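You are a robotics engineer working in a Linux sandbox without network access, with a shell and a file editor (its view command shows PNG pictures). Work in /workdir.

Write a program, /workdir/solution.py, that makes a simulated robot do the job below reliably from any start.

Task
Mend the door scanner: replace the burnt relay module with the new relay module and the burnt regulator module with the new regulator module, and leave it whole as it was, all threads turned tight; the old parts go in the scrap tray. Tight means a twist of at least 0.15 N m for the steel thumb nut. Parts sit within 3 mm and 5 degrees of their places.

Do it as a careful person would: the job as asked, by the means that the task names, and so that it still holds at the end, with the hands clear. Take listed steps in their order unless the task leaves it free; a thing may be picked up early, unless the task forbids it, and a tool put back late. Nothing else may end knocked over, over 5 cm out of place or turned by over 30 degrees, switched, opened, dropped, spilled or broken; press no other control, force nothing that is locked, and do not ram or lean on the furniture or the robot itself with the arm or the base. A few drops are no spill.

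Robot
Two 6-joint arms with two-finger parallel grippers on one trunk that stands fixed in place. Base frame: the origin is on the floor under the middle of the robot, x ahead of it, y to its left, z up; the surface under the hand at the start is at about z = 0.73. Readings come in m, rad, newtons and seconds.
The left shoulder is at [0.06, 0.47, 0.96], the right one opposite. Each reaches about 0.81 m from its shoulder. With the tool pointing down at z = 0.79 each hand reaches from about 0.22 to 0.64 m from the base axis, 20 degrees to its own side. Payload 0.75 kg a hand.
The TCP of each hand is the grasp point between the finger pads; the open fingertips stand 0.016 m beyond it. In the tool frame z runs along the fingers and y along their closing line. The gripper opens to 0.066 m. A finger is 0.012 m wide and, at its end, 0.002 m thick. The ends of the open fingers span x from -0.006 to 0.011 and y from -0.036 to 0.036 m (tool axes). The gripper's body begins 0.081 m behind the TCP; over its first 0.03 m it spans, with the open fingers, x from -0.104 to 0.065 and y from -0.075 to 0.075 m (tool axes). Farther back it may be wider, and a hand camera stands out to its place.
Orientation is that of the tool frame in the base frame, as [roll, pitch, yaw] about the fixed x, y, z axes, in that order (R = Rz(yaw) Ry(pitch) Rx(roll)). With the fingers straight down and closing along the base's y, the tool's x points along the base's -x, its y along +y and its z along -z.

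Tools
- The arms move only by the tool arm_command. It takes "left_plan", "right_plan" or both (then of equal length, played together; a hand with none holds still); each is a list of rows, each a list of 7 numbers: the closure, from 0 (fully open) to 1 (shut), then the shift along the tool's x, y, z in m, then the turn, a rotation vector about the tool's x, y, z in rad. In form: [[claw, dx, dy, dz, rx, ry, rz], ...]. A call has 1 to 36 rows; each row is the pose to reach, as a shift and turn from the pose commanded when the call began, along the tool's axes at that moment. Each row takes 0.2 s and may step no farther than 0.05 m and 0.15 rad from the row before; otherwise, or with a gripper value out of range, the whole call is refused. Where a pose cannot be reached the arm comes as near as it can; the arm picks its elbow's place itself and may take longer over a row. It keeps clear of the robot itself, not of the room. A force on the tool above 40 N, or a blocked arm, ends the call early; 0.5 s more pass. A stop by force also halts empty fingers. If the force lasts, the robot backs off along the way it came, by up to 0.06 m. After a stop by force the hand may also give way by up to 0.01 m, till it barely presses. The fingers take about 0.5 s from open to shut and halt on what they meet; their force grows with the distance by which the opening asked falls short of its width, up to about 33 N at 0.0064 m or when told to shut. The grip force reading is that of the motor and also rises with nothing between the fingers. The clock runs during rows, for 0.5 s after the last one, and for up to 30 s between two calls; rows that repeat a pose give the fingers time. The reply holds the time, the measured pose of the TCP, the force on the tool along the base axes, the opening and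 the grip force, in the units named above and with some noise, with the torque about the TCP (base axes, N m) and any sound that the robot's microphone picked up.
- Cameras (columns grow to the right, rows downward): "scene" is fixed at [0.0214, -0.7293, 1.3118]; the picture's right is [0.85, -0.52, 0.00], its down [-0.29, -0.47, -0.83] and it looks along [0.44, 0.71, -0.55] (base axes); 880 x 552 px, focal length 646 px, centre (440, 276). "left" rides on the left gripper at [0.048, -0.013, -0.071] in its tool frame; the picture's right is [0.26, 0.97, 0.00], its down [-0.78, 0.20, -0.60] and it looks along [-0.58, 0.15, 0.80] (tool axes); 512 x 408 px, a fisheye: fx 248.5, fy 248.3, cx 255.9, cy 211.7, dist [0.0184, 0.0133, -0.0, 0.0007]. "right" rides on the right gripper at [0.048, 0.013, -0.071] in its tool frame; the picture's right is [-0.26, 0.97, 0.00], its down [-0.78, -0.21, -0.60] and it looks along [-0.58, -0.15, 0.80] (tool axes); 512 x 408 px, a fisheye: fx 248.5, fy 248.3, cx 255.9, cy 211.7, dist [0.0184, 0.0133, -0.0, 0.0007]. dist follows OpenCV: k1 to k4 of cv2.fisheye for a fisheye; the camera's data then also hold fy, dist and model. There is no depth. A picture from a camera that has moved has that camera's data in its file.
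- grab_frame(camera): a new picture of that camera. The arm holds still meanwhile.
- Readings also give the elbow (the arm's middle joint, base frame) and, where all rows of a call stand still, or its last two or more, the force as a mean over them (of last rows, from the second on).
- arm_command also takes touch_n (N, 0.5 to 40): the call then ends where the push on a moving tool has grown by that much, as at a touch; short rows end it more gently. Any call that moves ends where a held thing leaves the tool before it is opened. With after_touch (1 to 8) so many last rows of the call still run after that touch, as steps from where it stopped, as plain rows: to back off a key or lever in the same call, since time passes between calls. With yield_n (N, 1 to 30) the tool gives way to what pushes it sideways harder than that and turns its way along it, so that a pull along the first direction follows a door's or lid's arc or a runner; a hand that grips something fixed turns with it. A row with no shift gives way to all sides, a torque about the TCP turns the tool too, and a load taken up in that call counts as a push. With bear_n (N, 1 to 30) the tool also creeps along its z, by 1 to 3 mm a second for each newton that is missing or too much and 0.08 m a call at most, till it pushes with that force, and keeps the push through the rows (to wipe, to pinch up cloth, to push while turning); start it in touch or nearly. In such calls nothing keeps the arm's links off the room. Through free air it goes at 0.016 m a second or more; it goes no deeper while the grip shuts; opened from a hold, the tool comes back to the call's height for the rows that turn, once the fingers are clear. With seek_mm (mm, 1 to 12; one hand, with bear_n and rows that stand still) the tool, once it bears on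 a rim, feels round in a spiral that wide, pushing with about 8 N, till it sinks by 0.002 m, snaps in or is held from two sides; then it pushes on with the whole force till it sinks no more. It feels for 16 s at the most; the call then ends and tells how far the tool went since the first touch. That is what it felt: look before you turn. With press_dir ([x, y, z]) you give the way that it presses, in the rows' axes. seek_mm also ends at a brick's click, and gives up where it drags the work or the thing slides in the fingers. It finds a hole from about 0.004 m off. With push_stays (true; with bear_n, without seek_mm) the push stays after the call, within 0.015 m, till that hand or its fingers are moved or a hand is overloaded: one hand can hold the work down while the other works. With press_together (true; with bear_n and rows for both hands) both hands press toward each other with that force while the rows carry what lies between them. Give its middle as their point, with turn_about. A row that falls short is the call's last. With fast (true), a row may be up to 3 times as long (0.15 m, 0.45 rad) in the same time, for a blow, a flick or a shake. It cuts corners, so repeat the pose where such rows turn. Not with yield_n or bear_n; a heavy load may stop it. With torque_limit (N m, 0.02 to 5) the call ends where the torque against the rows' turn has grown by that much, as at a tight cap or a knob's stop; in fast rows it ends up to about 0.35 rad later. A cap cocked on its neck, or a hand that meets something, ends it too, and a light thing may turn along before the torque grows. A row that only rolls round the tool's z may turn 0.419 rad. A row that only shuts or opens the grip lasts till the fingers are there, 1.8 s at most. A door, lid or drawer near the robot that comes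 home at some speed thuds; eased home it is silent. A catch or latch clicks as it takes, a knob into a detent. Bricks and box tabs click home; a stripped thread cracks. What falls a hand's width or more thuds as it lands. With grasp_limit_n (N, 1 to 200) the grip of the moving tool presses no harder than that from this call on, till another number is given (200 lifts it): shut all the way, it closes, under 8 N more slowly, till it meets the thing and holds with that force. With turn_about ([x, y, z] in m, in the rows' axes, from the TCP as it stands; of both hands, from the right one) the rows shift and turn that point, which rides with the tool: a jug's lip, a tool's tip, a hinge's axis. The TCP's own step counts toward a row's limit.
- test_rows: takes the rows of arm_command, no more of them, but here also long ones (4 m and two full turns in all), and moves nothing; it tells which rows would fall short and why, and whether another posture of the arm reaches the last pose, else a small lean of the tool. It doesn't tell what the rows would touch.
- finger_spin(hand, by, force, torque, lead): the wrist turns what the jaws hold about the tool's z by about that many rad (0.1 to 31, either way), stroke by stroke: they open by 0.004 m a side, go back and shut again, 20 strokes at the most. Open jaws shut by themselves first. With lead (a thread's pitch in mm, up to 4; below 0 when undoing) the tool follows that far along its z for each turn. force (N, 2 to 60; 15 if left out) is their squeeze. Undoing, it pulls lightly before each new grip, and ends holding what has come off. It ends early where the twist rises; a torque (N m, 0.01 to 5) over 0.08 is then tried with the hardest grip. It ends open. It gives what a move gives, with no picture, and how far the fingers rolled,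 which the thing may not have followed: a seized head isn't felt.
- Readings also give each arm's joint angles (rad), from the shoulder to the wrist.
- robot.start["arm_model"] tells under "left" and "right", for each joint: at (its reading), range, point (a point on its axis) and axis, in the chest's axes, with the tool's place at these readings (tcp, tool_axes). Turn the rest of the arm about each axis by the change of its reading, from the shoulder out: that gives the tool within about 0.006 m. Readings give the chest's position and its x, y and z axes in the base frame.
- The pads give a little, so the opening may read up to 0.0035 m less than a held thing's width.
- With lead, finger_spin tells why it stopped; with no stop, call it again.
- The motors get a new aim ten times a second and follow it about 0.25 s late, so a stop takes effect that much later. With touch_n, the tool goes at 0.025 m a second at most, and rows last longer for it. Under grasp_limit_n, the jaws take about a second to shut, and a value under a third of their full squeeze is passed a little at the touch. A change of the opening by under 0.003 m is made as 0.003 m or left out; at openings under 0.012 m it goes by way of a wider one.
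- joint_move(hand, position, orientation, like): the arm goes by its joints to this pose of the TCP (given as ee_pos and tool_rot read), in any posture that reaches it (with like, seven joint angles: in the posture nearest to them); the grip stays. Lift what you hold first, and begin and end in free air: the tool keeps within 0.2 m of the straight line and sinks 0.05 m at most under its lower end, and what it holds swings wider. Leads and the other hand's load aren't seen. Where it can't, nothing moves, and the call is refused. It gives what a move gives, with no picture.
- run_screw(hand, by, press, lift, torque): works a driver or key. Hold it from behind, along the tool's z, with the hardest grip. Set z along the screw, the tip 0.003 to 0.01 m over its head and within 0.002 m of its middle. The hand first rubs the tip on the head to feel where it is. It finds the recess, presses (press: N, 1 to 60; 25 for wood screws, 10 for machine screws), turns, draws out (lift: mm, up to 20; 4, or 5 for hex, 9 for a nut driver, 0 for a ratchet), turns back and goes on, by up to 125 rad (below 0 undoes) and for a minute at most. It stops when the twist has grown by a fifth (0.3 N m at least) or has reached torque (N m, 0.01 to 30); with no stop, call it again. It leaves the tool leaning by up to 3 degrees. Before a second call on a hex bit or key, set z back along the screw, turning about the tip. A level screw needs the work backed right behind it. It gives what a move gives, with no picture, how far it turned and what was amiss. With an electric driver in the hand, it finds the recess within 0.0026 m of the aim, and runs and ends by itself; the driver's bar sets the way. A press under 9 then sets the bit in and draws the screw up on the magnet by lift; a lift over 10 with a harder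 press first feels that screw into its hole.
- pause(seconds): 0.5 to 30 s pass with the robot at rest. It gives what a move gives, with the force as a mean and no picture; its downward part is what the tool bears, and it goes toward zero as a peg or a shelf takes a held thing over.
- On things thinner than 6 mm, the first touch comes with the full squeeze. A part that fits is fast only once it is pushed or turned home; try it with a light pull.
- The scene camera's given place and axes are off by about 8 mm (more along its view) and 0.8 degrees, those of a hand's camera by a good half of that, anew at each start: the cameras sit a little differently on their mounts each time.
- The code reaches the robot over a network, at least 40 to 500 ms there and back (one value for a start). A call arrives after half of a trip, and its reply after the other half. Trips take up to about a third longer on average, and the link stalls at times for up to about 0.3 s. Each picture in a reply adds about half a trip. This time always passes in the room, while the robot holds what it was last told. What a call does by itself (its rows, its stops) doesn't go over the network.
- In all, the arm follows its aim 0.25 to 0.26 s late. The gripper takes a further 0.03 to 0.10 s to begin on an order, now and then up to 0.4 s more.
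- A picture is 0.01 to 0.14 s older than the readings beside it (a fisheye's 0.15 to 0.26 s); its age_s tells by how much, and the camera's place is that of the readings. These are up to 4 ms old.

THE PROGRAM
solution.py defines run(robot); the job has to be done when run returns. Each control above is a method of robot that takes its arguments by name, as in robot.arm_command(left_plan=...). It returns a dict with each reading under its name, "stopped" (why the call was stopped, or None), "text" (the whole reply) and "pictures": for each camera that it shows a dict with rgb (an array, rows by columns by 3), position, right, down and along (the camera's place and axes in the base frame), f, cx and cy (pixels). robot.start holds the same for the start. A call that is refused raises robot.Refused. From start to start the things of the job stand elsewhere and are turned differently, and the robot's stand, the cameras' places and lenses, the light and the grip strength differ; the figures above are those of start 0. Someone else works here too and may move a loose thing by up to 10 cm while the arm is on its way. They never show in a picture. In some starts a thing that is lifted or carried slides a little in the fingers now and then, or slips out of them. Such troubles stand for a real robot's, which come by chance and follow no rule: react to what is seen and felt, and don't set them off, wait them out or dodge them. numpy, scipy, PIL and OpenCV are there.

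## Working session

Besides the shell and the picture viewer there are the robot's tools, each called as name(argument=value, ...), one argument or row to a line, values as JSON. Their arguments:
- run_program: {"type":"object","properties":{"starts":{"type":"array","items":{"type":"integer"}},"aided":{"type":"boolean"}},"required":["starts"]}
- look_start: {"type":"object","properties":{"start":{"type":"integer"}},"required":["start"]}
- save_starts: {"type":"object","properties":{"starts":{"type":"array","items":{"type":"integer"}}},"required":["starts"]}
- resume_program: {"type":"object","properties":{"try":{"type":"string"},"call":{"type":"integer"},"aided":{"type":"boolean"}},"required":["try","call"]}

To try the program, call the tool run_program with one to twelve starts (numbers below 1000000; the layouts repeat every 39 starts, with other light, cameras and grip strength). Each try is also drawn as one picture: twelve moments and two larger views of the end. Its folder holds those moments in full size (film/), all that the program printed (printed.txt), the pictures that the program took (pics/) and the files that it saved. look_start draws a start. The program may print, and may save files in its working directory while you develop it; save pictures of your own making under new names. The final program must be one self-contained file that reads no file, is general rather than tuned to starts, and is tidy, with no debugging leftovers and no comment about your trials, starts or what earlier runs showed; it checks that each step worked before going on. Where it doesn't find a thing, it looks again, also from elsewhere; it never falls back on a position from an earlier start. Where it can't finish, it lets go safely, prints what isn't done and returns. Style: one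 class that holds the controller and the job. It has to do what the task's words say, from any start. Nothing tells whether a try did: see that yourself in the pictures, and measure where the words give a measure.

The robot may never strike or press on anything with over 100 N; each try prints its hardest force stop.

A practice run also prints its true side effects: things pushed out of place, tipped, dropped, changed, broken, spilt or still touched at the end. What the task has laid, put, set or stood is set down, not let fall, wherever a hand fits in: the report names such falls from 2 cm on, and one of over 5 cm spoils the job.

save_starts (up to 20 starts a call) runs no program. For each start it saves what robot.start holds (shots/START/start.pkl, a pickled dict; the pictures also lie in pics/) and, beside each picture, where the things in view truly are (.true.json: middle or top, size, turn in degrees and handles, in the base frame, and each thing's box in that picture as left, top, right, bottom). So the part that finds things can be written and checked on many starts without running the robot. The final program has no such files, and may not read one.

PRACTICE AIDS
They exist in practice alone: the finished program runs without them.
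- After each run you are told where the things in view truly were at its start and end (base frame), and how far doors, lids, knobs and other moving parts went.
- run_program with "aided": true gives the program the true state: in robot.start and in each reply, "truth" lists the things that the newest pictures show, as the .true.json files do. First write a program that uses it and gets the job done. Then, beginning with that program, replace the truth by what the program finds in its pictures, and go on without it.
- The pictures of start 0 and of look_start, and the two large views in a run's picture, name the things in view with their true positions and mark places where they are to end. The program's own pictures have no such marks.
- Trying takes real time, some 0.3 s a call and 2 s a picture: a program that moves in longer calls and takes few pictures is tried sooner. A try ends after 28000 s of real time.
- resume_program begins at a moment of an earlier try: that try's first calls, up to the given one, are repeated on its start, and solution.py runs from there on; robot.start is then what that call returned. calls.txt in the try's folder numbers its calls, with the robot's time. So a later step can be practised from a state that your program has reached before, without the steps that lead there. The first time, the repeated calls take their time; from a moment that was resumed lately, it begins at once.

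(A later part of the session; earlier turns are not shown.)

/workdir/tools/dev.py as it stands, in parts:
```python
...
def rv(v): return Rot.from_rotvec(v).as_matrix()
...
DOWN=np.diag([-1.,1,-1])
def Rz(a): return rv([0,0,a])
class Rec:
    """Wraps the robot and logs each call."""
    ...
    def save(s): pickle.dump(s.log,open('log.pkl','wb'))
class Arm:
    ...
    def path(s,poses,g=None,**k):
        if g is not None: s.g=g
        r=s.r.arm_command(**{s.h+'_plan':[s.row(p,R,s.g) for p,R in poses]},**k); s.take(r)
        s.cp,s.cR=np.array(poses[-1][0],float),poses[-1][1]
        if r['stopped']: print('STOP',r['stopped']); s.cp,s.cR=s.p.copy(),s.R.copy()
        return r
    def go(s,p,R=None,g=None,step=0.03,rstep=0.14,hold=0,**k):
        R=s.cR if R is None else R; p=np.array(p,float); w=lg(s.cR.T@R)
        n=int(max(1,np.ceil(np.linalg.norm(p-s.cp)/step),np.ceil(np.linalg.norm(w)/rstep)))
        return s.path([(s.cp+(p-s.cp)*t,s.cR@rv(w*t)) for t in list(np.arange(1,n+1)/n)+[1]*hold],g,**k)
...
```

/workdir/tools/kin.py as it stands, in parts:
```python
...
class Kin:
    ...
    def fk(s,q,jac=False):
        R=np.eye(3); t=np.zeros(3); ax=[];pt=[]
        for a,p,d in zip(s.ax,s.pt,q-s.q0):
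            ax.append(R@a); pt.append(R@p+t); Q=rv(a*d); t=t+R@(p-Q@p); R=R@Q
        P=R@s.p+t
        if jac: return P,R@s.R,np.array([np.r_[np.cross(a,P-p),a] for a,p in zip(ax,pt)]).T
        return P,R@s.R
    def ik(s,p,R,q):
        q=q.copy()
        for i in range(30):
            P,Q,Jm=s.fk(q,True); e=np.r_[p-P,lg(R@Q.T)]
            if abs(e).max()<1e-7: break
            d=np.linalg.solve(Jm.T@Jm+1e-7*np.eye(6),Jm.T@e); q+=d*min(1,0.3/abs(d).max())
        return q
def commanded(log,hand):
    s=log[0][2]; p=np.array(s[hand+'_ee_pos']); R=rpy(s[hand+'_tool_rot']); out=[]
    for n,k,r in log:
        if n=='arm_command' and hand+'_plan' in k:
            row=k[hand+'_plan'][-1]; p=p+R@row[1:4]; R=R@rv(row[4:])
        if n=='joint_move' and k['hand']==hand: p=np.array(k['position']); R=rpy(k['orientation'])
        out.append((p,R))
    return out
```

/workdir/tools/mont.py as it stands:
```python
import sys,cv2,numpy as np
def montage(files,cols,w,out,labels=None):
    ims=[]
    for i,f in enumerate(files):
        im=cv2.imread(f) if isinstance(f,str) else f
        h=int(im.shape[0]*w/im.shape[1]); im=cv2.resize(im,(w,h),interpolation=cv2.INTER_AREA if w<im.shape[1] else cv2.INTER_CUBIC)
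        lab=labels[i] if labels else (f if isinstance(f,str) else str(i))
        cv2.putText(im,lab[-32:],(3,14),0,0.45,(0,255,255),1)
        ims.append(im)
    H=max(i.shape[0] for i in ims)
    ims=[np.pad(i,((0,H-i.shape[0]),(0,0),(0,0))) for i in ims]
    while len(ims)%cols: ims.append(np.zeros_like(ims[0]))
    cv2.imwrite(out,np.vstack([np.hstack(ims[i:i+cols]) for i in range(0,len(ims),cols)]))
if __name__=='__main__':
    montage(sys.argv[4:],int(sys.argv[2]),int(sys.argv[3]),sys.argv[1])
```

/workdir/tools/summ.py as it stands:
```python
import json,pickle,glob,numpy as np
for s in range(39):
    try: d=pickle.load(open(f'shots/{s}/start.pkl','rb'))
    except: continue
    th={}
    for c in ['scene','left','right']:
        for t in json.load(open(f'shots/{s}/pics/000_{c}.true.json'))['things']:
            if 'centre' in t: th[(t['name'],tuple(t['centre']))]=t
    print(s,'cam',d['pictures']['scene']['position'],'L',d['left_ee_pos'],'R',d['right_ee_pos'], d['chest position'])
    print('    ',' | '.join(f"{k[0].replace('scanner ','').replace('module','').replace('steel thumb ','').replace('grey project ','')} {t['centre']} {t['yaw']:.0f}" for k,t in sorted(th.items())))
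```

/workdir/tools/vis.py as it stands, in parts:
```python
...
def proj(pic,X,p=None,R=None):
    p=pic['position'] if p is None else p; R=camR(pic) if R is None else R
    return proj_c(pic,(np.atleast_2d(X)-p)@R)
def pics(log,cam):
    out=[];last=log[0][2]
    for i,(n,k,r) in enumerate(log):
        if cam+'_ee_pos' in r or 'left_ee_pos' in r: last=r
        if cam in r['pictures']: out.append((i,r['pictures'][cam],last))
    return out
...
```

View /workdir/view/m1.png

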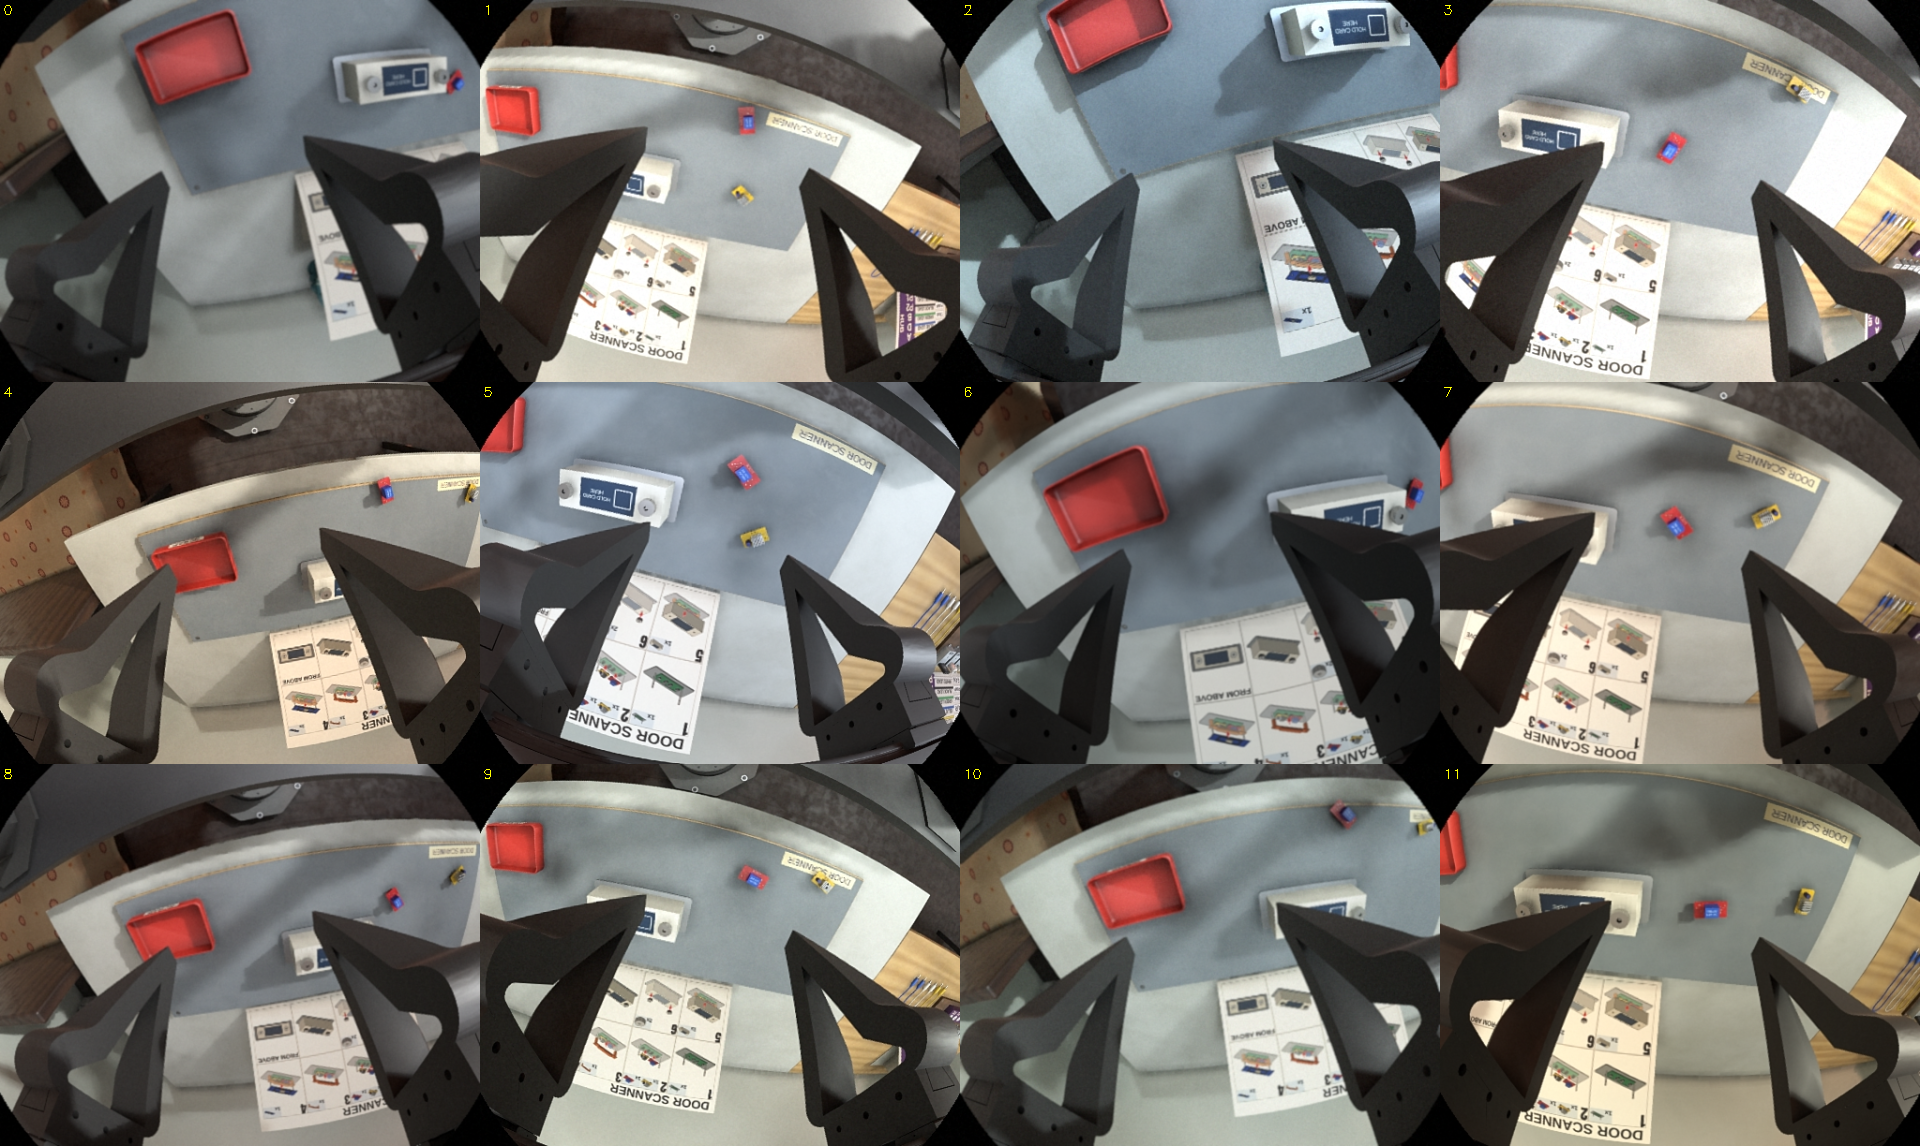

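```bash
cd /workdir && cat > tools/geo.py <<'E'
import cv2
import numpy as np
from scipy.spatial.transform import Rotation

MM = 0.001


def turn(vector):
    return Rotation.from_rotvec(vector).as_matrix()


def turn_of(matrix):
    return Rotation.from_matrix(matrix[:3, :3]).as_rotvec()


def frame(place=(0, 0, 0), axes=np.eye(3)):
    pose = np.eye(4)
    pose[:3, :3], pose[:3, 3] = axes, place
    return pose


def inverse(pose):
    return frame(-pose[:3, :3].T @ pose[:3, 3], pose[:3, :3].T)


def apply(pose, points):
    return np.asarray(points) @ pose[:3, :3].T + pose[:3, 3]


def unit(vectors):
    return vectors / (np.linalg.norm(vectors, axis=-1, keepdims=True) + 1e-12)


def nudge(step, pivot):
    """The motion that turns by step[3:] about the pivot and shifts by step[:3]."""
    axes = turn(step[3:])
    return frame(pivot + step[:3] - axes @ pivot, axes)


def project(lens, points):
    """Pixels of points given in the camera's frame."""
    side = np.hypot(points[:, 0], points[:, 1]) + 1e-12
    angle = np.arctan2(side, points[:, 2])
    if lens.get("model") == "fisheye":
        radius = angle * np.polyval([*lens["dist"][::-1], 1], angle ** 2)
    else:
        radius = np.tan(np.minimum(angle, 1.5))
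    return points[:, :2] * (radius / side)[:, None] * [lens["f"], lens.get("fy", lens["f"])] + [lens["cx"], lens["cy"]]


def rays(lens, pixels):
    """Unit rays in the camera's frame through pixels."""
    flat = (np.asarray(pixels, float) - [lens["cx"], lens["cy"]]) / [lens["f"], lens.get("fy", lens["f"])]
    radius = np.linalg.norm(flat, axis=1) + 1e-12
    angle = np.arctan(radius)
    if lens.get("model") == "fisheye":
        for _ in range(8):
            angle = radius / np.polyval([*lens["dist"][::-1], 1], angle ** 2)
    return np.c_[flat * (np.sin(angle) / radius)[:, None], np.cos(angle)]


def block(x, y, across, along, foot, top, colour, weight=1):
    return [0, *(MM * np.array([x, y, (foot + top) / 2, across / 2, along / 2, (top - foot) / 2])), *colour, weight]


def disc(x, y, diameter, foot, top, colour, weight=1):
    return [1, *block(x, y, diameter, diameter, foot, top, colour, weight)[1:]]


def cast(eye, directions, bodies, ground=(110, 125, 140)):
    """Depth, colour and face number of what rays meet first among bodies [(solids, pose), ...]."""
    count = len(directions)
    depth, colour, face = np.full(count, np.inf), np.tile(np.array(ground, float), (count, 1)), np.full(count, -1)
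    for number, (solids, pose) in enumerate(bodies):
        origin = (apply(inverse(pose), eye) - solids[:, 1:4])[None]
        way = (directions @ pose[:3, :3] + 1e-12)[:, None]
        middle, half = -origin / way, solids[:, 4:7] / np.abs(way)
        near, far = middle - half, middle + half
        round_ = solids[:, 0] == 1
        flat = (way[..., :2] ** 2).sum(-1)
        closest = -(origin[:, round_, :2] * way[..., :2]).sum(-1) / flat
        chord = closest ** 2 - ((origin[:, round_, :2] ** 2).sum(-1) - solids[round_, 4] ** 2) / flat
        chord = np.where(chord > 0, np.sqrt(np.abs(chord)), -1)
        near[:, round_, :2], far[:, round_, :2] = (closest - chord)[..., None], (closest + chord)[..., None]
        enter = near.max(-1)
        enter[(enter > far.min(-1)) | (enter < 0)] = np.inf
        first, each = enter.argmin(1), np.arange(count)
        side, nearer = near[each, first].argmax(-1), enter[each, first] < depth
        depth[nearer] = enter[each, first][nearer]
        colour[nearer] = (solids[first, 7:10] * np.where(side == 2, 1, 0.7)[:, None])[nearer]
        face[nearer] = (1000 * number + 3 * first + side)[nearer]
    return depth, colour, face


def outline(solids, eye, spacing):
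    """Points, tangents and solid numbers along the edges of solids, as seen from an eye in their frame."""
    points, tangents, owners = [], [], []
    for number, solid in enumerate(solids):
        middle, half = solid[1:4], solid[4:7]
        if not solid[10]:
            continue
        step = spacing * np.linalg.norm(middle - eye)
        levels = (1, -1) if half[2] > 0.3 * MM else (1,)
        lines = []
        if solid[0]:
            angle = np.linspace(0, 2 * np.pi, max(10, int(2 * np.pi * half[0] / step)), endpoint=False)
            ring = np.c_[np.cos(angle), np.sin(angle), 0 * angle]
            for level in levels:
                points.append(middle + half * (ring + [0, 0, level]))
                tangents.append(np.cross([0, 0, 1], ring))
            towards = eye - middle
            spread = np.arccos(min(1, half[0] / np.hypot(*towards[:2])))
            for angle in np.arctan2(towards[1], towards[0]) + np.array([-spread, spread]):
                lines.append(([np.cos(angle), np.sin(angle), 0], 2))
        else:
            for a in (-1, 1):
                lines += [([0, a, level], 0) for level in levels] + [([a, 0, level], 1) for level in levels]
                lines += [([a, b, 0], 2) for b in (-1, 1)]
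        for corner, axis in lines:
            count = min(int(2 * half[axis] / step + 0.3), 40)
            if count:
                along = (np.arange(count) + 0.7) / (count + 0.4) * 2 - 1
                points.append(middle + half * (corner + along[:, None] * np.eye(3)[axis]))
                tangents.append(np.tile(np.eye(3)[axis], (count, 1)))
        owners += [number] * (sum(map(len, points)) - len(owners))
    return np.vstack(points), np.vstack(tangents), np.array(owners)


def tone(rgb):
    """Log colours, with brightness counting less than hue so that shadows matter little."""
    logs = np.log(np.asarray(rgb, np.float32) + 12)
    return logs - 0.6 * logs.mean(-1, keepdims=True)


def sample(image, pixels):
    pixels = pixels.astype(np.float32)
    return cv2.remap(image, pixels[..., 0], pixels[..., 1], cv2.INTER_LINEAR, borderMode=cv2.BORDER_REPLICATE)


def edges_seen(view, bodies, others, spacing=0.016):
    """The bodies' edge points that the view should show, with the change of tone expected across each."""
    eye, into = view.pose[:3, 3], inverse(view.pose)
    points, tangents, owners, weights = [], [], [], []
    for number, (solids, pose) in enumerate(bodies):
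        point, tangent, owner = outline(solids, apply(inverse(pose), eye), spacing)
        points.append(apply(pose, point))
        tangents.append(tangent @ pose[:3, :3].T)
        owners.append(1000 * number + 3 * owner)
        weights.append(solids[owner, 10])
    points, tangents, owners, weights = (np.concatenate(each) for each in (points, tangents, owners, weights))
    pixels = project(view.lens, apply(into, points))
    along = project(view.lens, apply(into, points + MM * tangents)) - pixels
    normals = unit(along[:, ::-1] * [1, -1])
    reach = np.linalg.norm(points - eye, axis=1)
    keep = (sample(view.clear, pixels[None])[0] > 0) & (np.linalg.norm(along, axis=1) * reach > 0.06)
    points, pixels, normals, owners, weights, reach = (each[keep] for each in (points, pixels, normals, owners, weights, reach))
    offsets = np.array([-2.2, -0.15, 0.15, 2.2])[:, None, None]
    directions = rays(view.lens, (pixels + offsets * normals).reshape(-1, 2)) @ view.pose[:3, :3].T
    depth, colour, face = cast(eye, directions, bodies + others)
    depth, colour, face = depth.reshape(4, -1), colour.reshape(4, -1, 3), face.reshape(4, -1)
    own = ((face >= owners) & (face < owners + 3) & (np.abs(depth - reach) < 2 * MM))[1:3].any(0)
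    change = tone(colour[2]) - tone(colour[1])
    alone = np.abs(colour[[0, 3]] - colour[[1, 2]]).max((0, 2)) < 1
    keep = own & (face[1] != face[2]) & (np.linalg.norm(change, axis=1) > 0.05)
    return dict(points=points[keep], normals=normals[keep], change=change[keep], owners=owners[keep],
                weights=(weights * np.where(alone, 1, 0.3))[keep])


def slopes(view, edges, motion, pivot):
    """Pixels of the moved edge points, and how they shift with each part of a further nudge."""
    into, points = inverse(view.pose), apply(motion, edges["points"])
    pixels = project(view.lens, apply(into, points))
    shifted = [project(view.lens, apply(into @ nudge(step, pivot), points)) for step in 1e-5 * np.eye(6)]
    return pixels, (np.stack(shifted, -1) - pixels[..., None]) / 1e-5


def measure(view, edges, pixels, span):
    """How far along its normal each edge lies from its pixel, and how clearly it shows."""
    steps = np.arange(-span - 2, span + 2.1, 0.5)
    normals, each = edges["normals"], np.arange(len(pixels))
    line = pixels[:, None] + steps[:, None] * normals[:, None]
    aside = normals[:, None, ::-1] * [1, -1]
    profile = sum(sample(view.rgb, line + k * aside) for k in (-1, 0, 1)) / 3
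    tones, size = tone(profile), np.linalg.norm(edges["change"], axis=1, keepdims=True)
    change = tones[:, 4:] - tones[:, :-4]
    response = np.einsum("nsc,nc->ns", change, unit(edges["change"]))
    match = response / (np.linalg.norm(change, axis=2) + 1e-6)
    peak = (response[:, 1:-1] >= response[:, :-2]) & (response[:, 1:-1] >= response[:, 2:])
    clarity = (np.clip(response / (0.03 + 0.35 * size), 0, 1) * np.clip(2 * match - 0.5, 0, 1))[:, 1:-1] * peak
    best = (clarity * np.exp(-0.5 * (steps[3:-3] / span) ** 2)).argmax(1)
    around = np.clip(best[:, None] + 3 + np.arange(-5, 6), 0, len(steps) - 1)
    local = profile[each[:, None], around]
    rise = np.einsum("nsc,nc->ns", np.diff(local, axis=1), unit(local[:, 8] - local[:, 2]))
    rise = np.clip(rise - 0.3 * rise.max(1, keepdims=True), 0, None) ** 2
    offset = steps[best + 3] + (rise * (np.arange(-4.5, 5) / 2)).sum(1) / (rise.sum(1) + 1e-9)
    return offset, clarity[each, best]


def search(views, edges, pivot, root, rng):
    """The nudge, among those that the spread allows, that lays the edges best on the pictures."""
    laid = [slopes(view, seen, np.eye(4), pivot) for view, seen in zip(views, edges)]
    width = max(np.sqrt(((slope @ root) ** 2).sum((1, 2)).mean()) for _, slope in laid)
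    best, scale = np.zeros((1, 6)), 1.0
    while width * scale > 1.2:
        blur = np.clip(width * scale / 5, 1, 3)
        tries = best[rng.integers(len(best), size=1500)] + scale * rng.normal(size=(1500, 6))
        tries[:len(best)] = best
        score = 0
        for view, seen, (pixels, slope) in zip(views, edges, laid):
            few = rng.permutation(len(pixels))[:250]
            smooth = cv2.GaussianBlur(tone(view.rgb), (0, 0), blur)
            spots = pixels[few] + np.einsum("nij,tj->tni", slope[few], tries @ root.T)
            across = (0.7 + blur) * seen["normals"][few]
            change = sample(smooth, spots + across) - sample(smooth, spots - across)
            size = np.linalg.norm(seen["change"][few], axis=1)
            response = np.einsum("tnc,nc->tn", change, unit(seen["change"][few])) / (0.03 + 0.5 * size)
            score = score + np.clip(response, -0.2, 1) @ seen["weights"][few] / seen["weights"][few].sum() / len(views)
        best = tries[np.argsort(0.004 * (tries ** 2).sum(1) - score)[:15]]
        scale *= 0.55
    return root @ best[0]


def fit(views, bodies, others, pivot, root):
    """Move bodies as one till their edges lie on the views' pictures.

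    root is a square root of the covariance of the nudge about the pivot. Returns the motion, the share of
    the edges found in place, and the covariance that is left.
    """
    motion, rng = np.eye(4), np.random.default_rng(0)

    def seen():
        moved = [(solids, motion @ pose) for solids, pose in bodies]
        pairs = [(view, edges_seen(view, moved, others)) for view in views]
        return [pair for pair in pairs if len(pair[1]["points"]) >= 8]

    pairs = seen()
    if pairs:
        motion = nudge(search(*zip(*pairs), pivot, root, rng), pivot)
    for spans in ((4, 3, 3), (2.5, 2, 2)):
        pairs, start = seen(), inverse(motion)
        if not pairs:
            return np.eye(4), 0.0, root @ root.T
        for span in spans:
            rows, offsets, weights, found = [], [], [], []
            for view, edges in pairs:
                pixels, slope = slopes(view, edges, motion @ start, apply(motion, pivot))
                offset, clarity = measure(view, edges, pixels, span)
                rows.append(np.einsum("ni,nij->nj", edges["normals"], slope) @ root)
                offsets.append(offset)
                weights.append(edges["weights"])
                found.append(clarity)
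            rows, offsets, weights, found = (np.concatenate(each) for each in (rows, offsets, weights, found))
            gone = np.linalg.solve(root, np.r_[apply(motion, pivot) - pivot, turn_of(motion)])
            step = np.zeros(6)
            for _ in range(5):
                near = found / (1 + ((offsets - rows @ step) / (0.35 * span)) ** 2) ** 2
                normal = (rows.T * near * weights) @ rows + np.eye(6)
                step = np.linalg.solve(normal, (rows.T * near * weights) @ offsets - gone)
            motion = nudge(root @ step, apply(motion, pivot)) @ motion
    share = (weights * found * (np.abs(offsets - rows @ step) < 1)).sum() / weights.sum()
    return motion, share, root @ np.linalg.inv(normal) @ root.T
E
cat > tools/dbg.py <<'E'
from geo import *
from types import SimpleNamespace as NS
import pickle
from mont import montage
np.set_printoptions(precision=4,suppress=True,linewidth=170)
def campose(pic): return frame(pic['position'],Rotation.from_matrix(np.array([pic['right'],pic['down'],pic['along']]).T).as_matrix())
def mkview(pic,clear=None):
    rgb=pic['rgb'].astype(np.float32); h,w=rgb.shape[:2]
    c=np.zeros((h,w),np.uint8); c[4:-4,4:-4]=1
    if pic.get('model')=='fisheye':
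        Y,X=np.mgrid[:h,:w]; c[np.hypot(X-pic['cx'],Y-pic['cy'])>272]=0
    if clear is not None: c&=clear
    return NS(rgb=rgb,lens=pic,pose=campose(pic),clear=c)
def pics(log,cam):
    out=[];last=log[0][2]
    for i,(n,k,r) in enumerate(log):
        if 'left_ee_pos' in r: last=r
        if cam in r['pictures']: out.append((i,r['pictures'][cam],last))
    return out
def toolpose(r,h): return frame(r[h+'_ee_pos'],Rotation.from_euler('xyz',r[h+'_tool_rot']).as_matrix())
def draw(view,bodies,others=[],S=3,crop=True,im=None,meas=True,pad=15):
    if im is None: im=cv2.resize(view.rgb[:,:,::-1].astype(np.uint8),None,fx=S,fy=S,interpolation=cv2.INTER_CUBIC)
    e=edges_seen(view,bodies,others,0.012)
    if len(e['points'])==0: return im
    px=project(view.lens,apply(inverse(view.pose),e['points'])); off,cl=measure(view,e,px,2)
    for p,o,c in zip(px,off,cl):
        col=(0,255,0) if (c>0.4 and abs(o)<1) else (0,0,255)
        cv2.circle(im,tuple(np.round(((p+0.5)*S-0.5)*16).astype(int)),16,col,-1,cv2.LINE_AA,4)
    if crop:
        a=np.maximum(px.min(0)-pad,0)*S; b=(px.max(0)+pad)*S
        im=im[int(a[1]):int(b[1]),int(a[0]):int(b[0])]
    return im
def ortho(view,T,xr,yr,z=0,res=0.2):
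    """picture right = -y, picture down = -x of frame T (mm)"""
    xs=np.arange(xr[1],xr[0],-res); ys=np.arange(yr[1],yr[0],-res); Y,X=np.meshgrid(ys,xs)
    P=apply(T,np.c_[X.ravel(),Y.ravel(),0*X.ravel()+z]*MM)
    uv=project(view.lens,apply(inverse(view.pose),P)).reshape(*X.shape,2).astype(np.float32)
    return np.clip(cv2.remap(view.rgb[:,:,::-1].copy(),uv[...,0],uv[...,1],cv2.INTER_CUBIC),0,255).astype(np.uint8)
def ticks(im,xr,yr,res=0.2,step=10):
    im=im.copy()
    for y in range(int(np.ceil(yr[0]/step))*step,int(yr[1]),step):
        u=int(round((yr[1]-y)/res)); cv2.line(im,(u,0),(u,8),(0,255,255),1); cv2.line(im,(u,im.shape[0]-8),(u,im.shape[0]),(0,255,255),1); cv2.putText(im,str(y),(u-10,im.shape[0]-12),0,0.35,(0,255,255),1)
        for x in range(int(np.ceil(xr[0]/step))*step,int(xr[1]),step): cv2.circle(im,(u,int(round((xr[1]-x)/res))),1,(0,255,255),-1)
    for x in range(int(np.ceil(xr[0]/step))*step,int(xr[1]),step):
        v=int(round((xr[1]-x)/res)); cv2.putText(im,str(x),(2,v+4),0,0.35,(0,255,255),1)
    return im
def fitbox(im,w,h):
    s=min(w/im.shape[1],h/im.shape[0]); im=cv2.resize(im,None,fx=s,fy=s,interpolation=cv2.INTER_AREA if s<1 else cv2.INTER_CUBIC)
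    o=np.zeros((h,w,3),np.uint8); o[:im.shape[0],:im.shape[1]]=im[:h,:w]; return o
def sheet(ims,cols,w,h,out='/workdir/view/m1.png',labels=None): montage([fitbox(i,w,h) for i in ims],cols,w,out,labels)
E
cat > /tmp/a.py <<'E'
import sys,time; sys.path.insert(0,'/workdir/tools')
from dbg import *
log=pickle.load(open('/workdir/runs/005_start2/log.pkl','rb'))
P=pics(log,'right'); ims=[]
W=(215,215,205);N=(35,60,100);ST=(130,130,135)
COVER=np.array([block(0,0,58,170,0,54,W),block(0,0,44,90,54,54.1,N)])
NUT=np.array([disc(0,0,22,0,14,ST),disc(0,0,5.5,14,14.1,(50,50,50))])
T=frame([0.4183,-0.115,0.747])
for j in (2,10,12,22):
    i,pic,r=P[j]; v=mkview(pic); t=time.time()
    B=[(COVER,T)]+[(NUT,T@frame([0,y*.066,.054])) for y in (-1,1)]
    M,sh,C=fit([v],B,[],v.pose[:3,3],np.diag([.005]*3+[.04]*3)); print(time.time()-t,sh,turn_of(M))
    B=[(s,M@p) for s,p in B]
    ims.append(draw(v,B)); ims.append(ticks(ortho(v,M@T,(-35,35),(-90,90),54),(-35,35),(-90,90)))
sheet(ims,2,900,380)
E
python3 /tmp/a.py
```

```text
0.13513493537902832 0.6837016357684454 [-0.0094 -0.0148  0.051 ]
0.10824942588806152 0.7503121940436293 [-0.012  -0.0166  0.0485]
0.11447000503540039 0.8503389253063621 [-0.0129 -0.0195  0.0486]
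0.11997151374816895 0.7488967105303779 [-0.0161 -0.0129  0.0517]
```

View /workdir/view/m1.png

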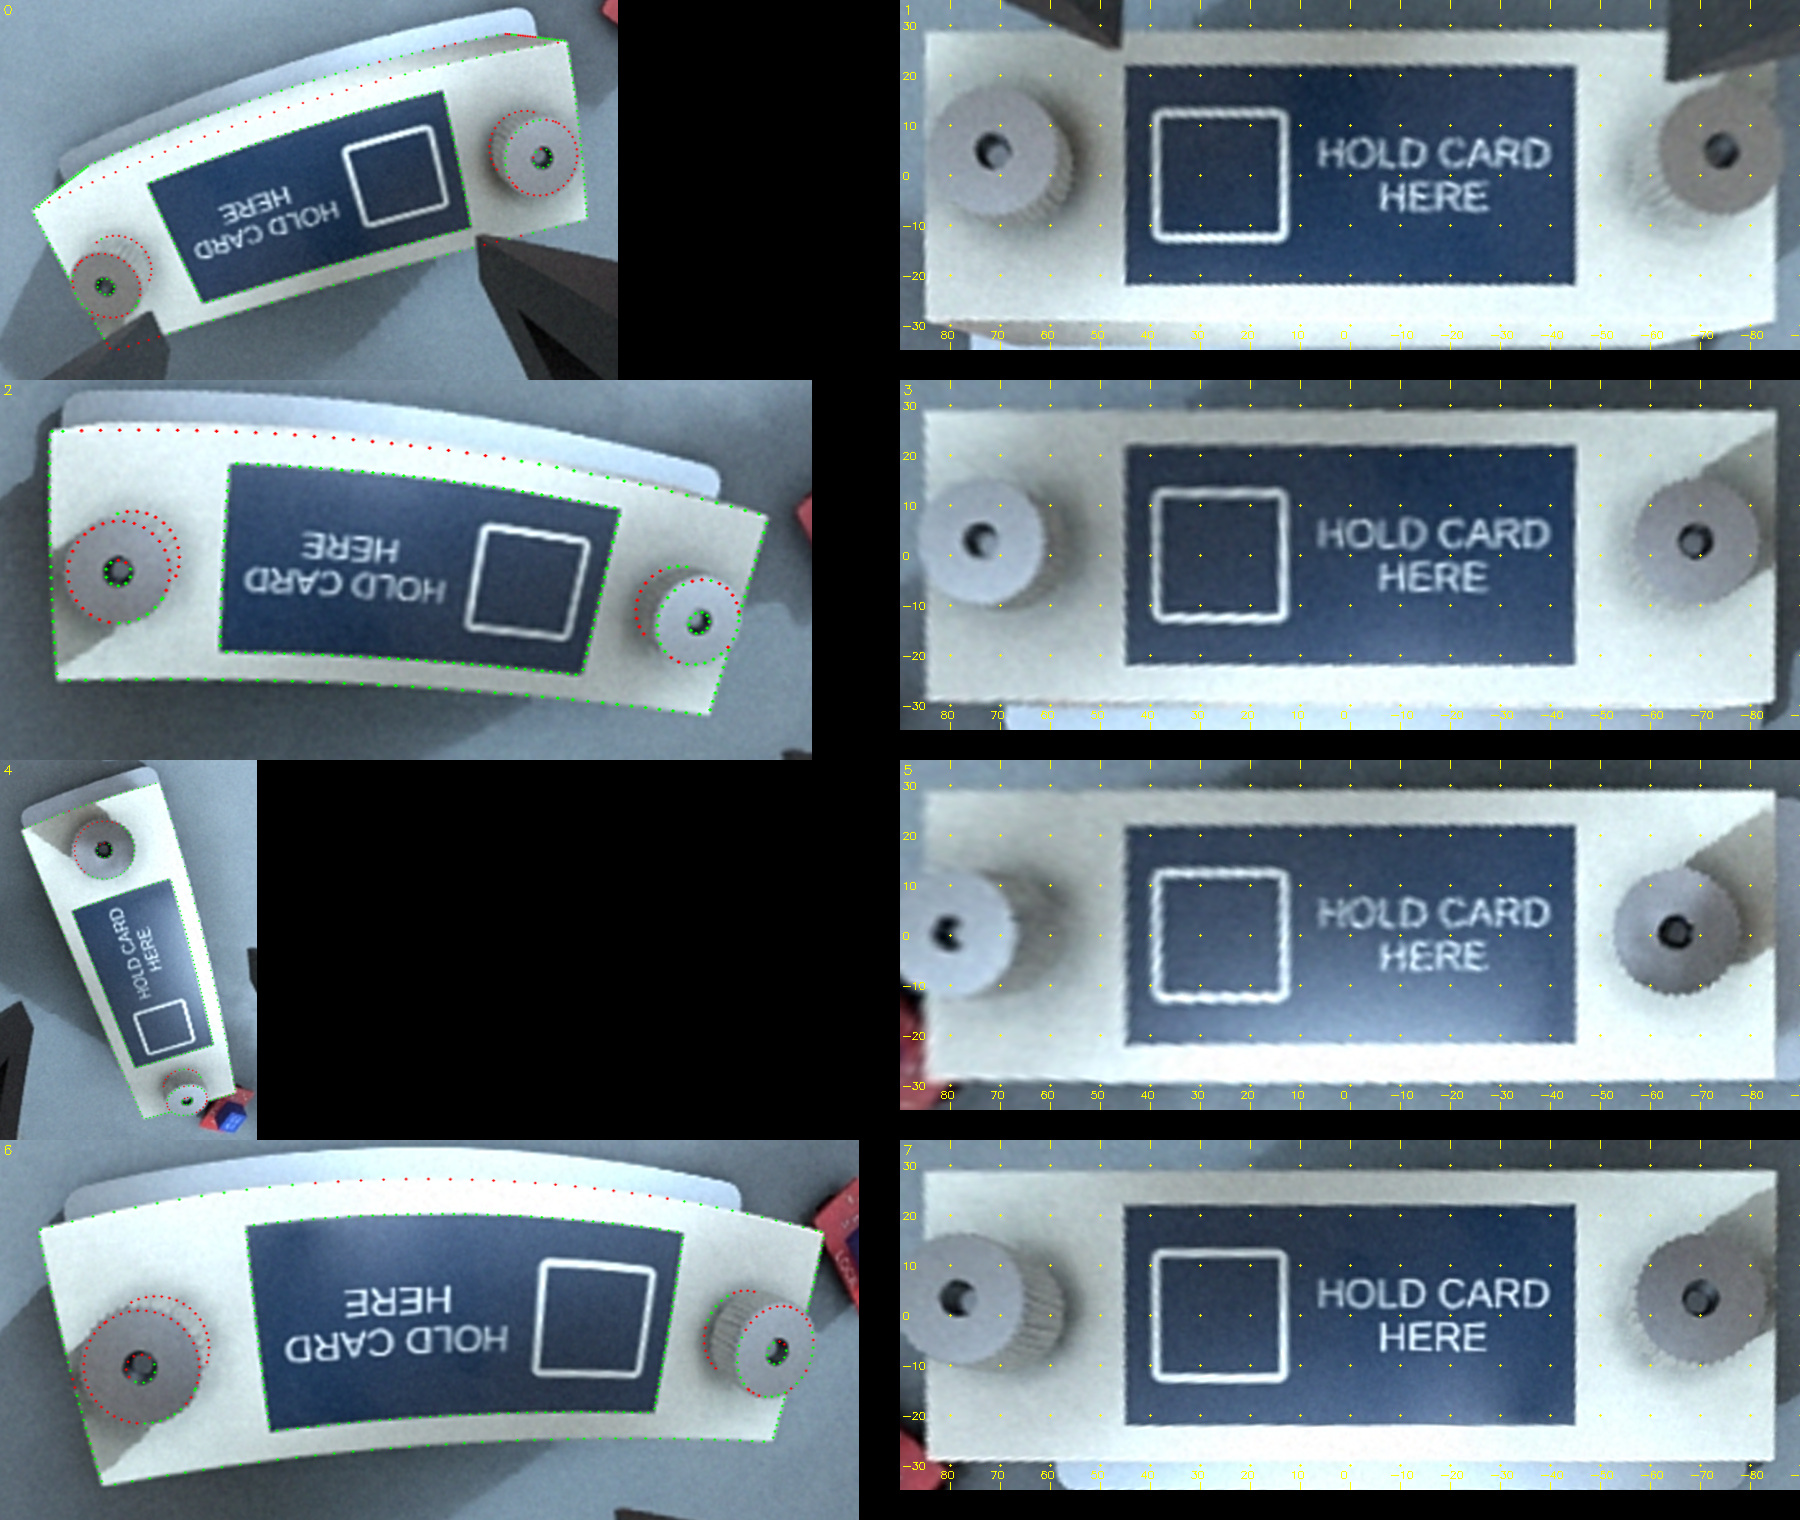

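```bash
cd /workdir && cat > /tmp/a.py <<'E'
import sys,time; sys.path.insert(0,'/workdir/tools')
from dbg import *
from kin import Kin,J
from scipy.optimize import least_squares
log=pickle.load(open('/workdir/runs/005_start2/log.pkl','rb'))
P=pics(log,'right'); ims=[]
W=(215,215,205);N=(35,60,100);ST=(130,130,135)
COVER=np.array([block(0,0,58,170,0,54,W),block(0,0,44,90,54,54.1,N)])
PLATE=np.array([block(0,0,76,196,0,6,(160,170,190))])
NUT=np.array([disc(0,0,22,0,14,ST,0.3),disc(0,0,5.5,14,14.1,(50,50,50))])
T=frame([0.4183,-0.115,0.747]); K=Kin(log[0][2],'right')
MOUNT=frame([.048,.0128,-.071],turn([-0.4485,-0.5824,1.7594]))
D=[]
for i,pic,r in P[1:]:
    v=mkview(pic); t=time.time()
    B=[(COVER,T),(PLATE,T@frame([0,0,-.006]))]+[(NUT,T@frame([0,y*.066,.054])) for y in (-1,1)]
    M,sh,C=fit([v],B,[],v.pose[:3,3],np.diag([.005]*3+[.04]*3))
    true=inverse(M)@v.pose; tr=v.pose@inverse(MOUNT); tt=true@inverse(MOUNT); rd=toolpose(r,'right')
    q=K.ik(tr[:3,3],tr[:3,:3],np.array(r['right_joint angles'])[J]); qt=K.ik(tt[:3,3],tt[:3,:3],q)
    print(i,round(sh,2),'dp',np.round((tt-tr)[:3,3]*1e3,1),'dr',np.round(np.degrees(turn_of(tt@inverse(tr))),2),'cam-read',np.round((tr-rd)[:3,3]*1e3,1),'F',r['right_wrist_force'],'dq',np.round((qt-q)*1e3,0))
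    D.append((q,true))
def res(x):
    out=[]
    for q,true in D:
        p,R=K.fk(q+x[:6]); c=frame(x[12:15],turn(x[15:18]))@frame(p,R)@MOUNT@frame(x[6:9],turn(x[9:12]))@inverse(MOUNT); t=true@inverse(MOUNT)
        out+=[*(t-c)[:3,3]*1e3,*turn_of(t@inverse(c))*1e2]
    return np.r_[out,x[:6]/.05,x[6:9]/.004,x[9:12]/.008,x[12:15]/.003,x[15:]/.003]
s=least_squares(res,np.zeros(18),loss='soft_l1'); print(s.x.reshape(-1,6)); print(np.round(s.fun[:-18].reshape(-1,6),1))
E
python3 /tmp/a.py
```

```text
3 0.8 dp [-5.2 -2.7  6.8] dr [ 0.59  0.95 -2.78] cam-read [-0.   0.5  0. ] F [-4.9, -5.2, -2.0] dq [ -4. -22.  15.  19.  12.  41.]
5 0.72 dp [-5.1 -2.7  6.9] dr [ 0.54  0.76 -2.9 ] cam-read [ 0.1  0.5 -0.1] F [0.5, 1.6, 2.2] dq [ -3. -25.  21.  17.   8.  43.]
14 0.75 dp [-5.  -2.7  6.7] dr [ 0.49  0.82 -2.92] cam-read [-0.1  0.6 -0.1] F [-5.9, -5.6, -0.4] dq [ -3. -24.  20.  17.   9.  42.]
23 0.72 dp [-4.3 -3.1  6.9] dr [ 0.48  0.74 -3.01] cam-read [-0.2  0.9 -0. ] F [4.6, 4.6, -0.9] dq [ -5. -24.  19.  17.   9.  42.]
32 0.73 dp [-4.7 -3.2  6.8] dr [ 0.49  0.78 -2.98] cam-read [ 0.2  0.8 -0.1] F [-4.7, -5.1, -0.4] dq [ -4. -25.  21.  16.   8.  43.]
41 0.7 dp [-5.  -2.3  6.7] dr [ 0.38  0.76 -2.93] cam-read [0.1 0.6 0.1] F [4.9, 5.5, -0.5] dq [ -2. -23.  17.  16.  10.  44.]
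50 0.7 dp [-4.8 -2.6  6.9] dr [ 0.41  0.72 -2.93] cam-read [-0.   0.8 -0.1] F [3.0, 3.3, -2.8] dq [ -3. -24.  19.  16.   9.  43.]
59 0.71 dp [-4.8 -2.8  7.1] dr [ 0.49  0.75 -2.94] cam-read [-0.2  0.9 -0.4] F [3.0, 3.5, 0.7] dq [ -4. -25.  19.  17.   9.  42.]
61 0.73 dp [-5.2 -3.9  5.3] dr [ 0.98  1.14 -2.89] cam-read [ 0.1  0.9 -0.1] F [4.5, 5.0, 0.0] dq [ -7. -26.  19.  22.   9.  34.]
63 0.89 dp [-4.  -5.7  6.4] dr [ 0.63  1.52 -2.74] cam-read [-0.1  0.6  0.2] F [-5.5, -3.9, -1.1] dq [-11. -26.  23.  20.  10.  35.]
65 0.67 dp [-3.  -7.9  4.7] dr [ 1.22  1.47 -2.86] cam-read [0.3 1.  0.2] F [5.9, 4.3, -0.9] dq [-19. -25.  22.  30.  10.  19.]
67 0.9 dp [ 0.3 -6.6  6.9] dr [ 0.47  1.04 -2.89] cam-read [-0.   0.9 -0.2] F [-5.7, -4.1, -0.4] dq [-19. -17.   6.  21.  18.  26.]
69 0.78 dp [-3.7 -5.8  6.3] dr [ 0.66  0.81 -3.02] cam-read [ 0.2  0.6 -0.1] F [-5.3, -5.6, -0.1] dq [ -8. -25.  20.  18.  13.  38.]
71 0.83 dp [-3.3 -4.8  7.2] dr [ 0.24  1.2  -2.7 ] cam-read [-0.1  0.8  0.2] F [-7.8, -7.5, -0.8] dq [ -9. -24.  23.  19.  11.  37.]
73 0.64 dp [-5.3 -3.6  5.9] dr [ 0.58  1.08 -3.01] cam-read [0.1 0.6 0.1] F [6.1, 6.1, -1.5] dq [ -2. -26.  23.  14.   5.  46.]
75 0.69 dp [-4.8 -1.   6.2] dr [ 0.43  0.96 -2.79] cam-read [0.1 0.9 0.2] F [-7.5, -6.8, -0.4] dq [ -0. -17.  11.  15.  14.  46.]
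77 0.82 dp [-3.5  0.4  6.7] dr [ 0.69  0.89 -2.96] cam-read [-0.2  0.7  0.3] F [5.6, 5.8, -1.3] dq [  1. -15.   2.  14.  16.  47.]
79 0.89 dp [-0.8  0.6  7.7] dr [ 0.87  1.5  -2.9 ] cam-read [ 0.1  0.7 -0.2] F [4.9, 4.9, -0.9] dq [ -5.  -8. -15.  17.  30.  45.]
81 0.88 dp [-3.4 -0.2  7.2] dr [ 0.92  1.25 -2.92] cam-read [0.  1.1 0. ] F [-4.5, -4.1, 0.1] dq [ -2. -17.   2.  16.  19.  45.]
83 0.88 dp [-5.2 -0.7  6.2] dr [ 0.62  0.69 -3.02] cam-read [ 0.3  1.1 -0.2] F [-6.1, -5.1, 0.1] dq [ -0. -19.  12.  17.  13.  45.]
85 0.6 dp [-5.8 -3.3  5.3] dr [ 0.72  0.73 -3.05] cam-read [0.3 0.5 0.1] F [3.7, 5.9, -2.4] dq [  0. -26.  24.  14.   4.  47.]
87 0.88 dp [-4.8 -5.2  5.7] dr [ 0.86  1.27 -2.97] cam-read [0.  0.9 0.1] F [-4.7, -3.4, 0.1] dq [ -8. -27.  25.  20.   7.  36.]
89 0.75 dp [-2.7 -6.1  7. ] dr [ 0.24  1.29 -2.76] cam-read [-0.   0.6 -0.2] F [-5.7, -5.9, -1.0] dq [-11. -27.  26.  17.   8.  35.]
91 0.88 dp [-4.3 -4.4  6.5] dr [ 0.54  1.13 -2.76] cam-read [-0.1  0.8  0.3] F [-7.5, -6.7, -1.2] dq [ -7. -30.  35.  19.   1.  39.]
[[-0.0053 -0.002   0.0012  0.0168  0.0068  0.0395]
 [-0.0017 -0.0001 -0.0068 -0.0005  0.0005  0.0018]
 [ 0.0007 -0.0013  0.0007  0.0005  0.0002  0.0002]]
[[-0.2  0.1  0.1  0.1  0.1  0. ]
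 [-0.2  0.1  0.2  0.  -0.2  0. ]
 [-0.1  0.  -0.  -0.  -0.1  0. ]
 [ 0.5 -0.4  0.1 -0.  -0.1 -0.1]
 [ 0.2 -0.4  0.1 -0.  -0.1 -0.1]
 [-0.1  0.3 -0.1 -0.2 -0.1  0. ]
 [-0.   0.   0.  -0.1 -0.2  0. ]
 [ 0.1 -0.1  0.4  0.  -0.1  0. ]
 [ 0.2 -0.4 -0.5  0.4  0.   0.2]
 [ 0.   0.2  0.2 -0.1  0.1  0. ]
 [ 0.1 -0.4 -0.3  0.3  0.2  0.1]
 [ 0.2 -0.1  0.   0.1  0.3  0.1]
 [-0.3  0.4  0.3 -0.3  0.1 -0.2]
 [ 0.2  0.2 -0.2 -0.2  0.3 -0. ]
 [-0.4  0.2 -0.4 -0.  -0.3 -0.1]
 [-0.1 -0.1 -0.3 -0.3  0.1  0. ]
 [-0.   0.1  0.   0.  -0.2  0.1]
 [ 0.5 -0.1  0.2  0.2  0.3  0. ]
 [ 0.1 -0.1  0.4  0.2  0.1  0.1]
 [-0.3 -0.2  0.1 -0.   0.  -0. ]
 [-0.4  0.1 -0.4  0.1 -0.4  0. ]
 [ 0.2 -0.2  0.1 -0.   0.1 -0. ]
 [-0.1  0.4  0.1 -0.2 -0.   0. ]
 [ 0.1  0.1 -0.2 -0.1  0.1 -0.1]]
```

```bash
cd /workdir
cat > solution.py <<'E'
import sys; sys.path.insert(0,'/workdir/tools')
from dev import *
from kin import Kin,J
def run(robot):
    robot=Rec(robot)
    try: job(robot)
    finally: robot.save()
def job(robot):
    L=Arm(robot,'left'); A=Arm(robot,'right')
    th={t['name']:np.array(t.get('centre',[0,0,0])) for t in robot.start['truth']}
    c=th['scanner cover']
    L.go([0.33,0.3,1.0],DOWN); A.go([0.33,-0.3,1.0],DOWN)
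    for H,sg in ((L,1),(A,-1)):
        H.go([0.36,sg*0.3,0.86],rv([0,0.5,0])@DOWN,hold=1)
        for g in (0,0.25,0.5,0.75,1):
            H.go(H.cp,g=g,hold=2); H.pic()
        H.go([0.33,sg*0.3,1.0],DOWN,g=0)
    H,sg=(A,-1) if c[1]<-0.03 else (L,1)
    K=Kin(robot.start,H.h); rng=np.random.default_rng(1)
    p0=np.array([c[0]-0.02,c[1]+sg*0.04,0.87])
    H.go(p0+[0,0,.05])
    for kind in range(4):
      for i in range(5):
        H.go(p0+rng.uniform(-.02,.02,3),Rz(rng.uniform(-.3,.3))@DOWN)
        H.go(p0,DOWN); q=K.ik(p0,DOWN,H.q[J]); d=np.array([4,15,16,5,8,8])*1e-3
        if kind==0: seq=[0,0,0]
        if kind==1: seq=[2.5,-2.2,2,-1.8,1.6,-1.4,1.2,-1,0.8,-0.6,0]
        if kind==2: seq=[2,2,-1.7,-1.7,1.4,1.4,-1.2,-1.2,1,1,-.8,-.8,.6,.6,0]
        if kind==3: seq=[(-1)**k*(2.4-k*0.1) for k in range(20)]+[0]
        t=H.last['time_s']
        H.path([K.fk(q+a*d*[1,1,-1,1,1,1]) for a in seq]); qr=K.ik(H.p,H.R,q)
        print(kind,'dt %.1f'%(H.last['time_s']-t),'err mm',np.round((H.p-H.cp)*1e3,1),np.round((qr-q)*1e3,1))
    for i in range(10):
        R=rv([-sg*rng.uniform(0,.3),rng.uniform(-.25,.1),0])@Rz(rng.uniform(-1.6,1.6))@DOWN
        H.go(p0+rng.uniform([-.08,-.04,-0.02],[.02,.04,.12]),R,hold=2); H.pic()
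E
```

```text
(no output)
```

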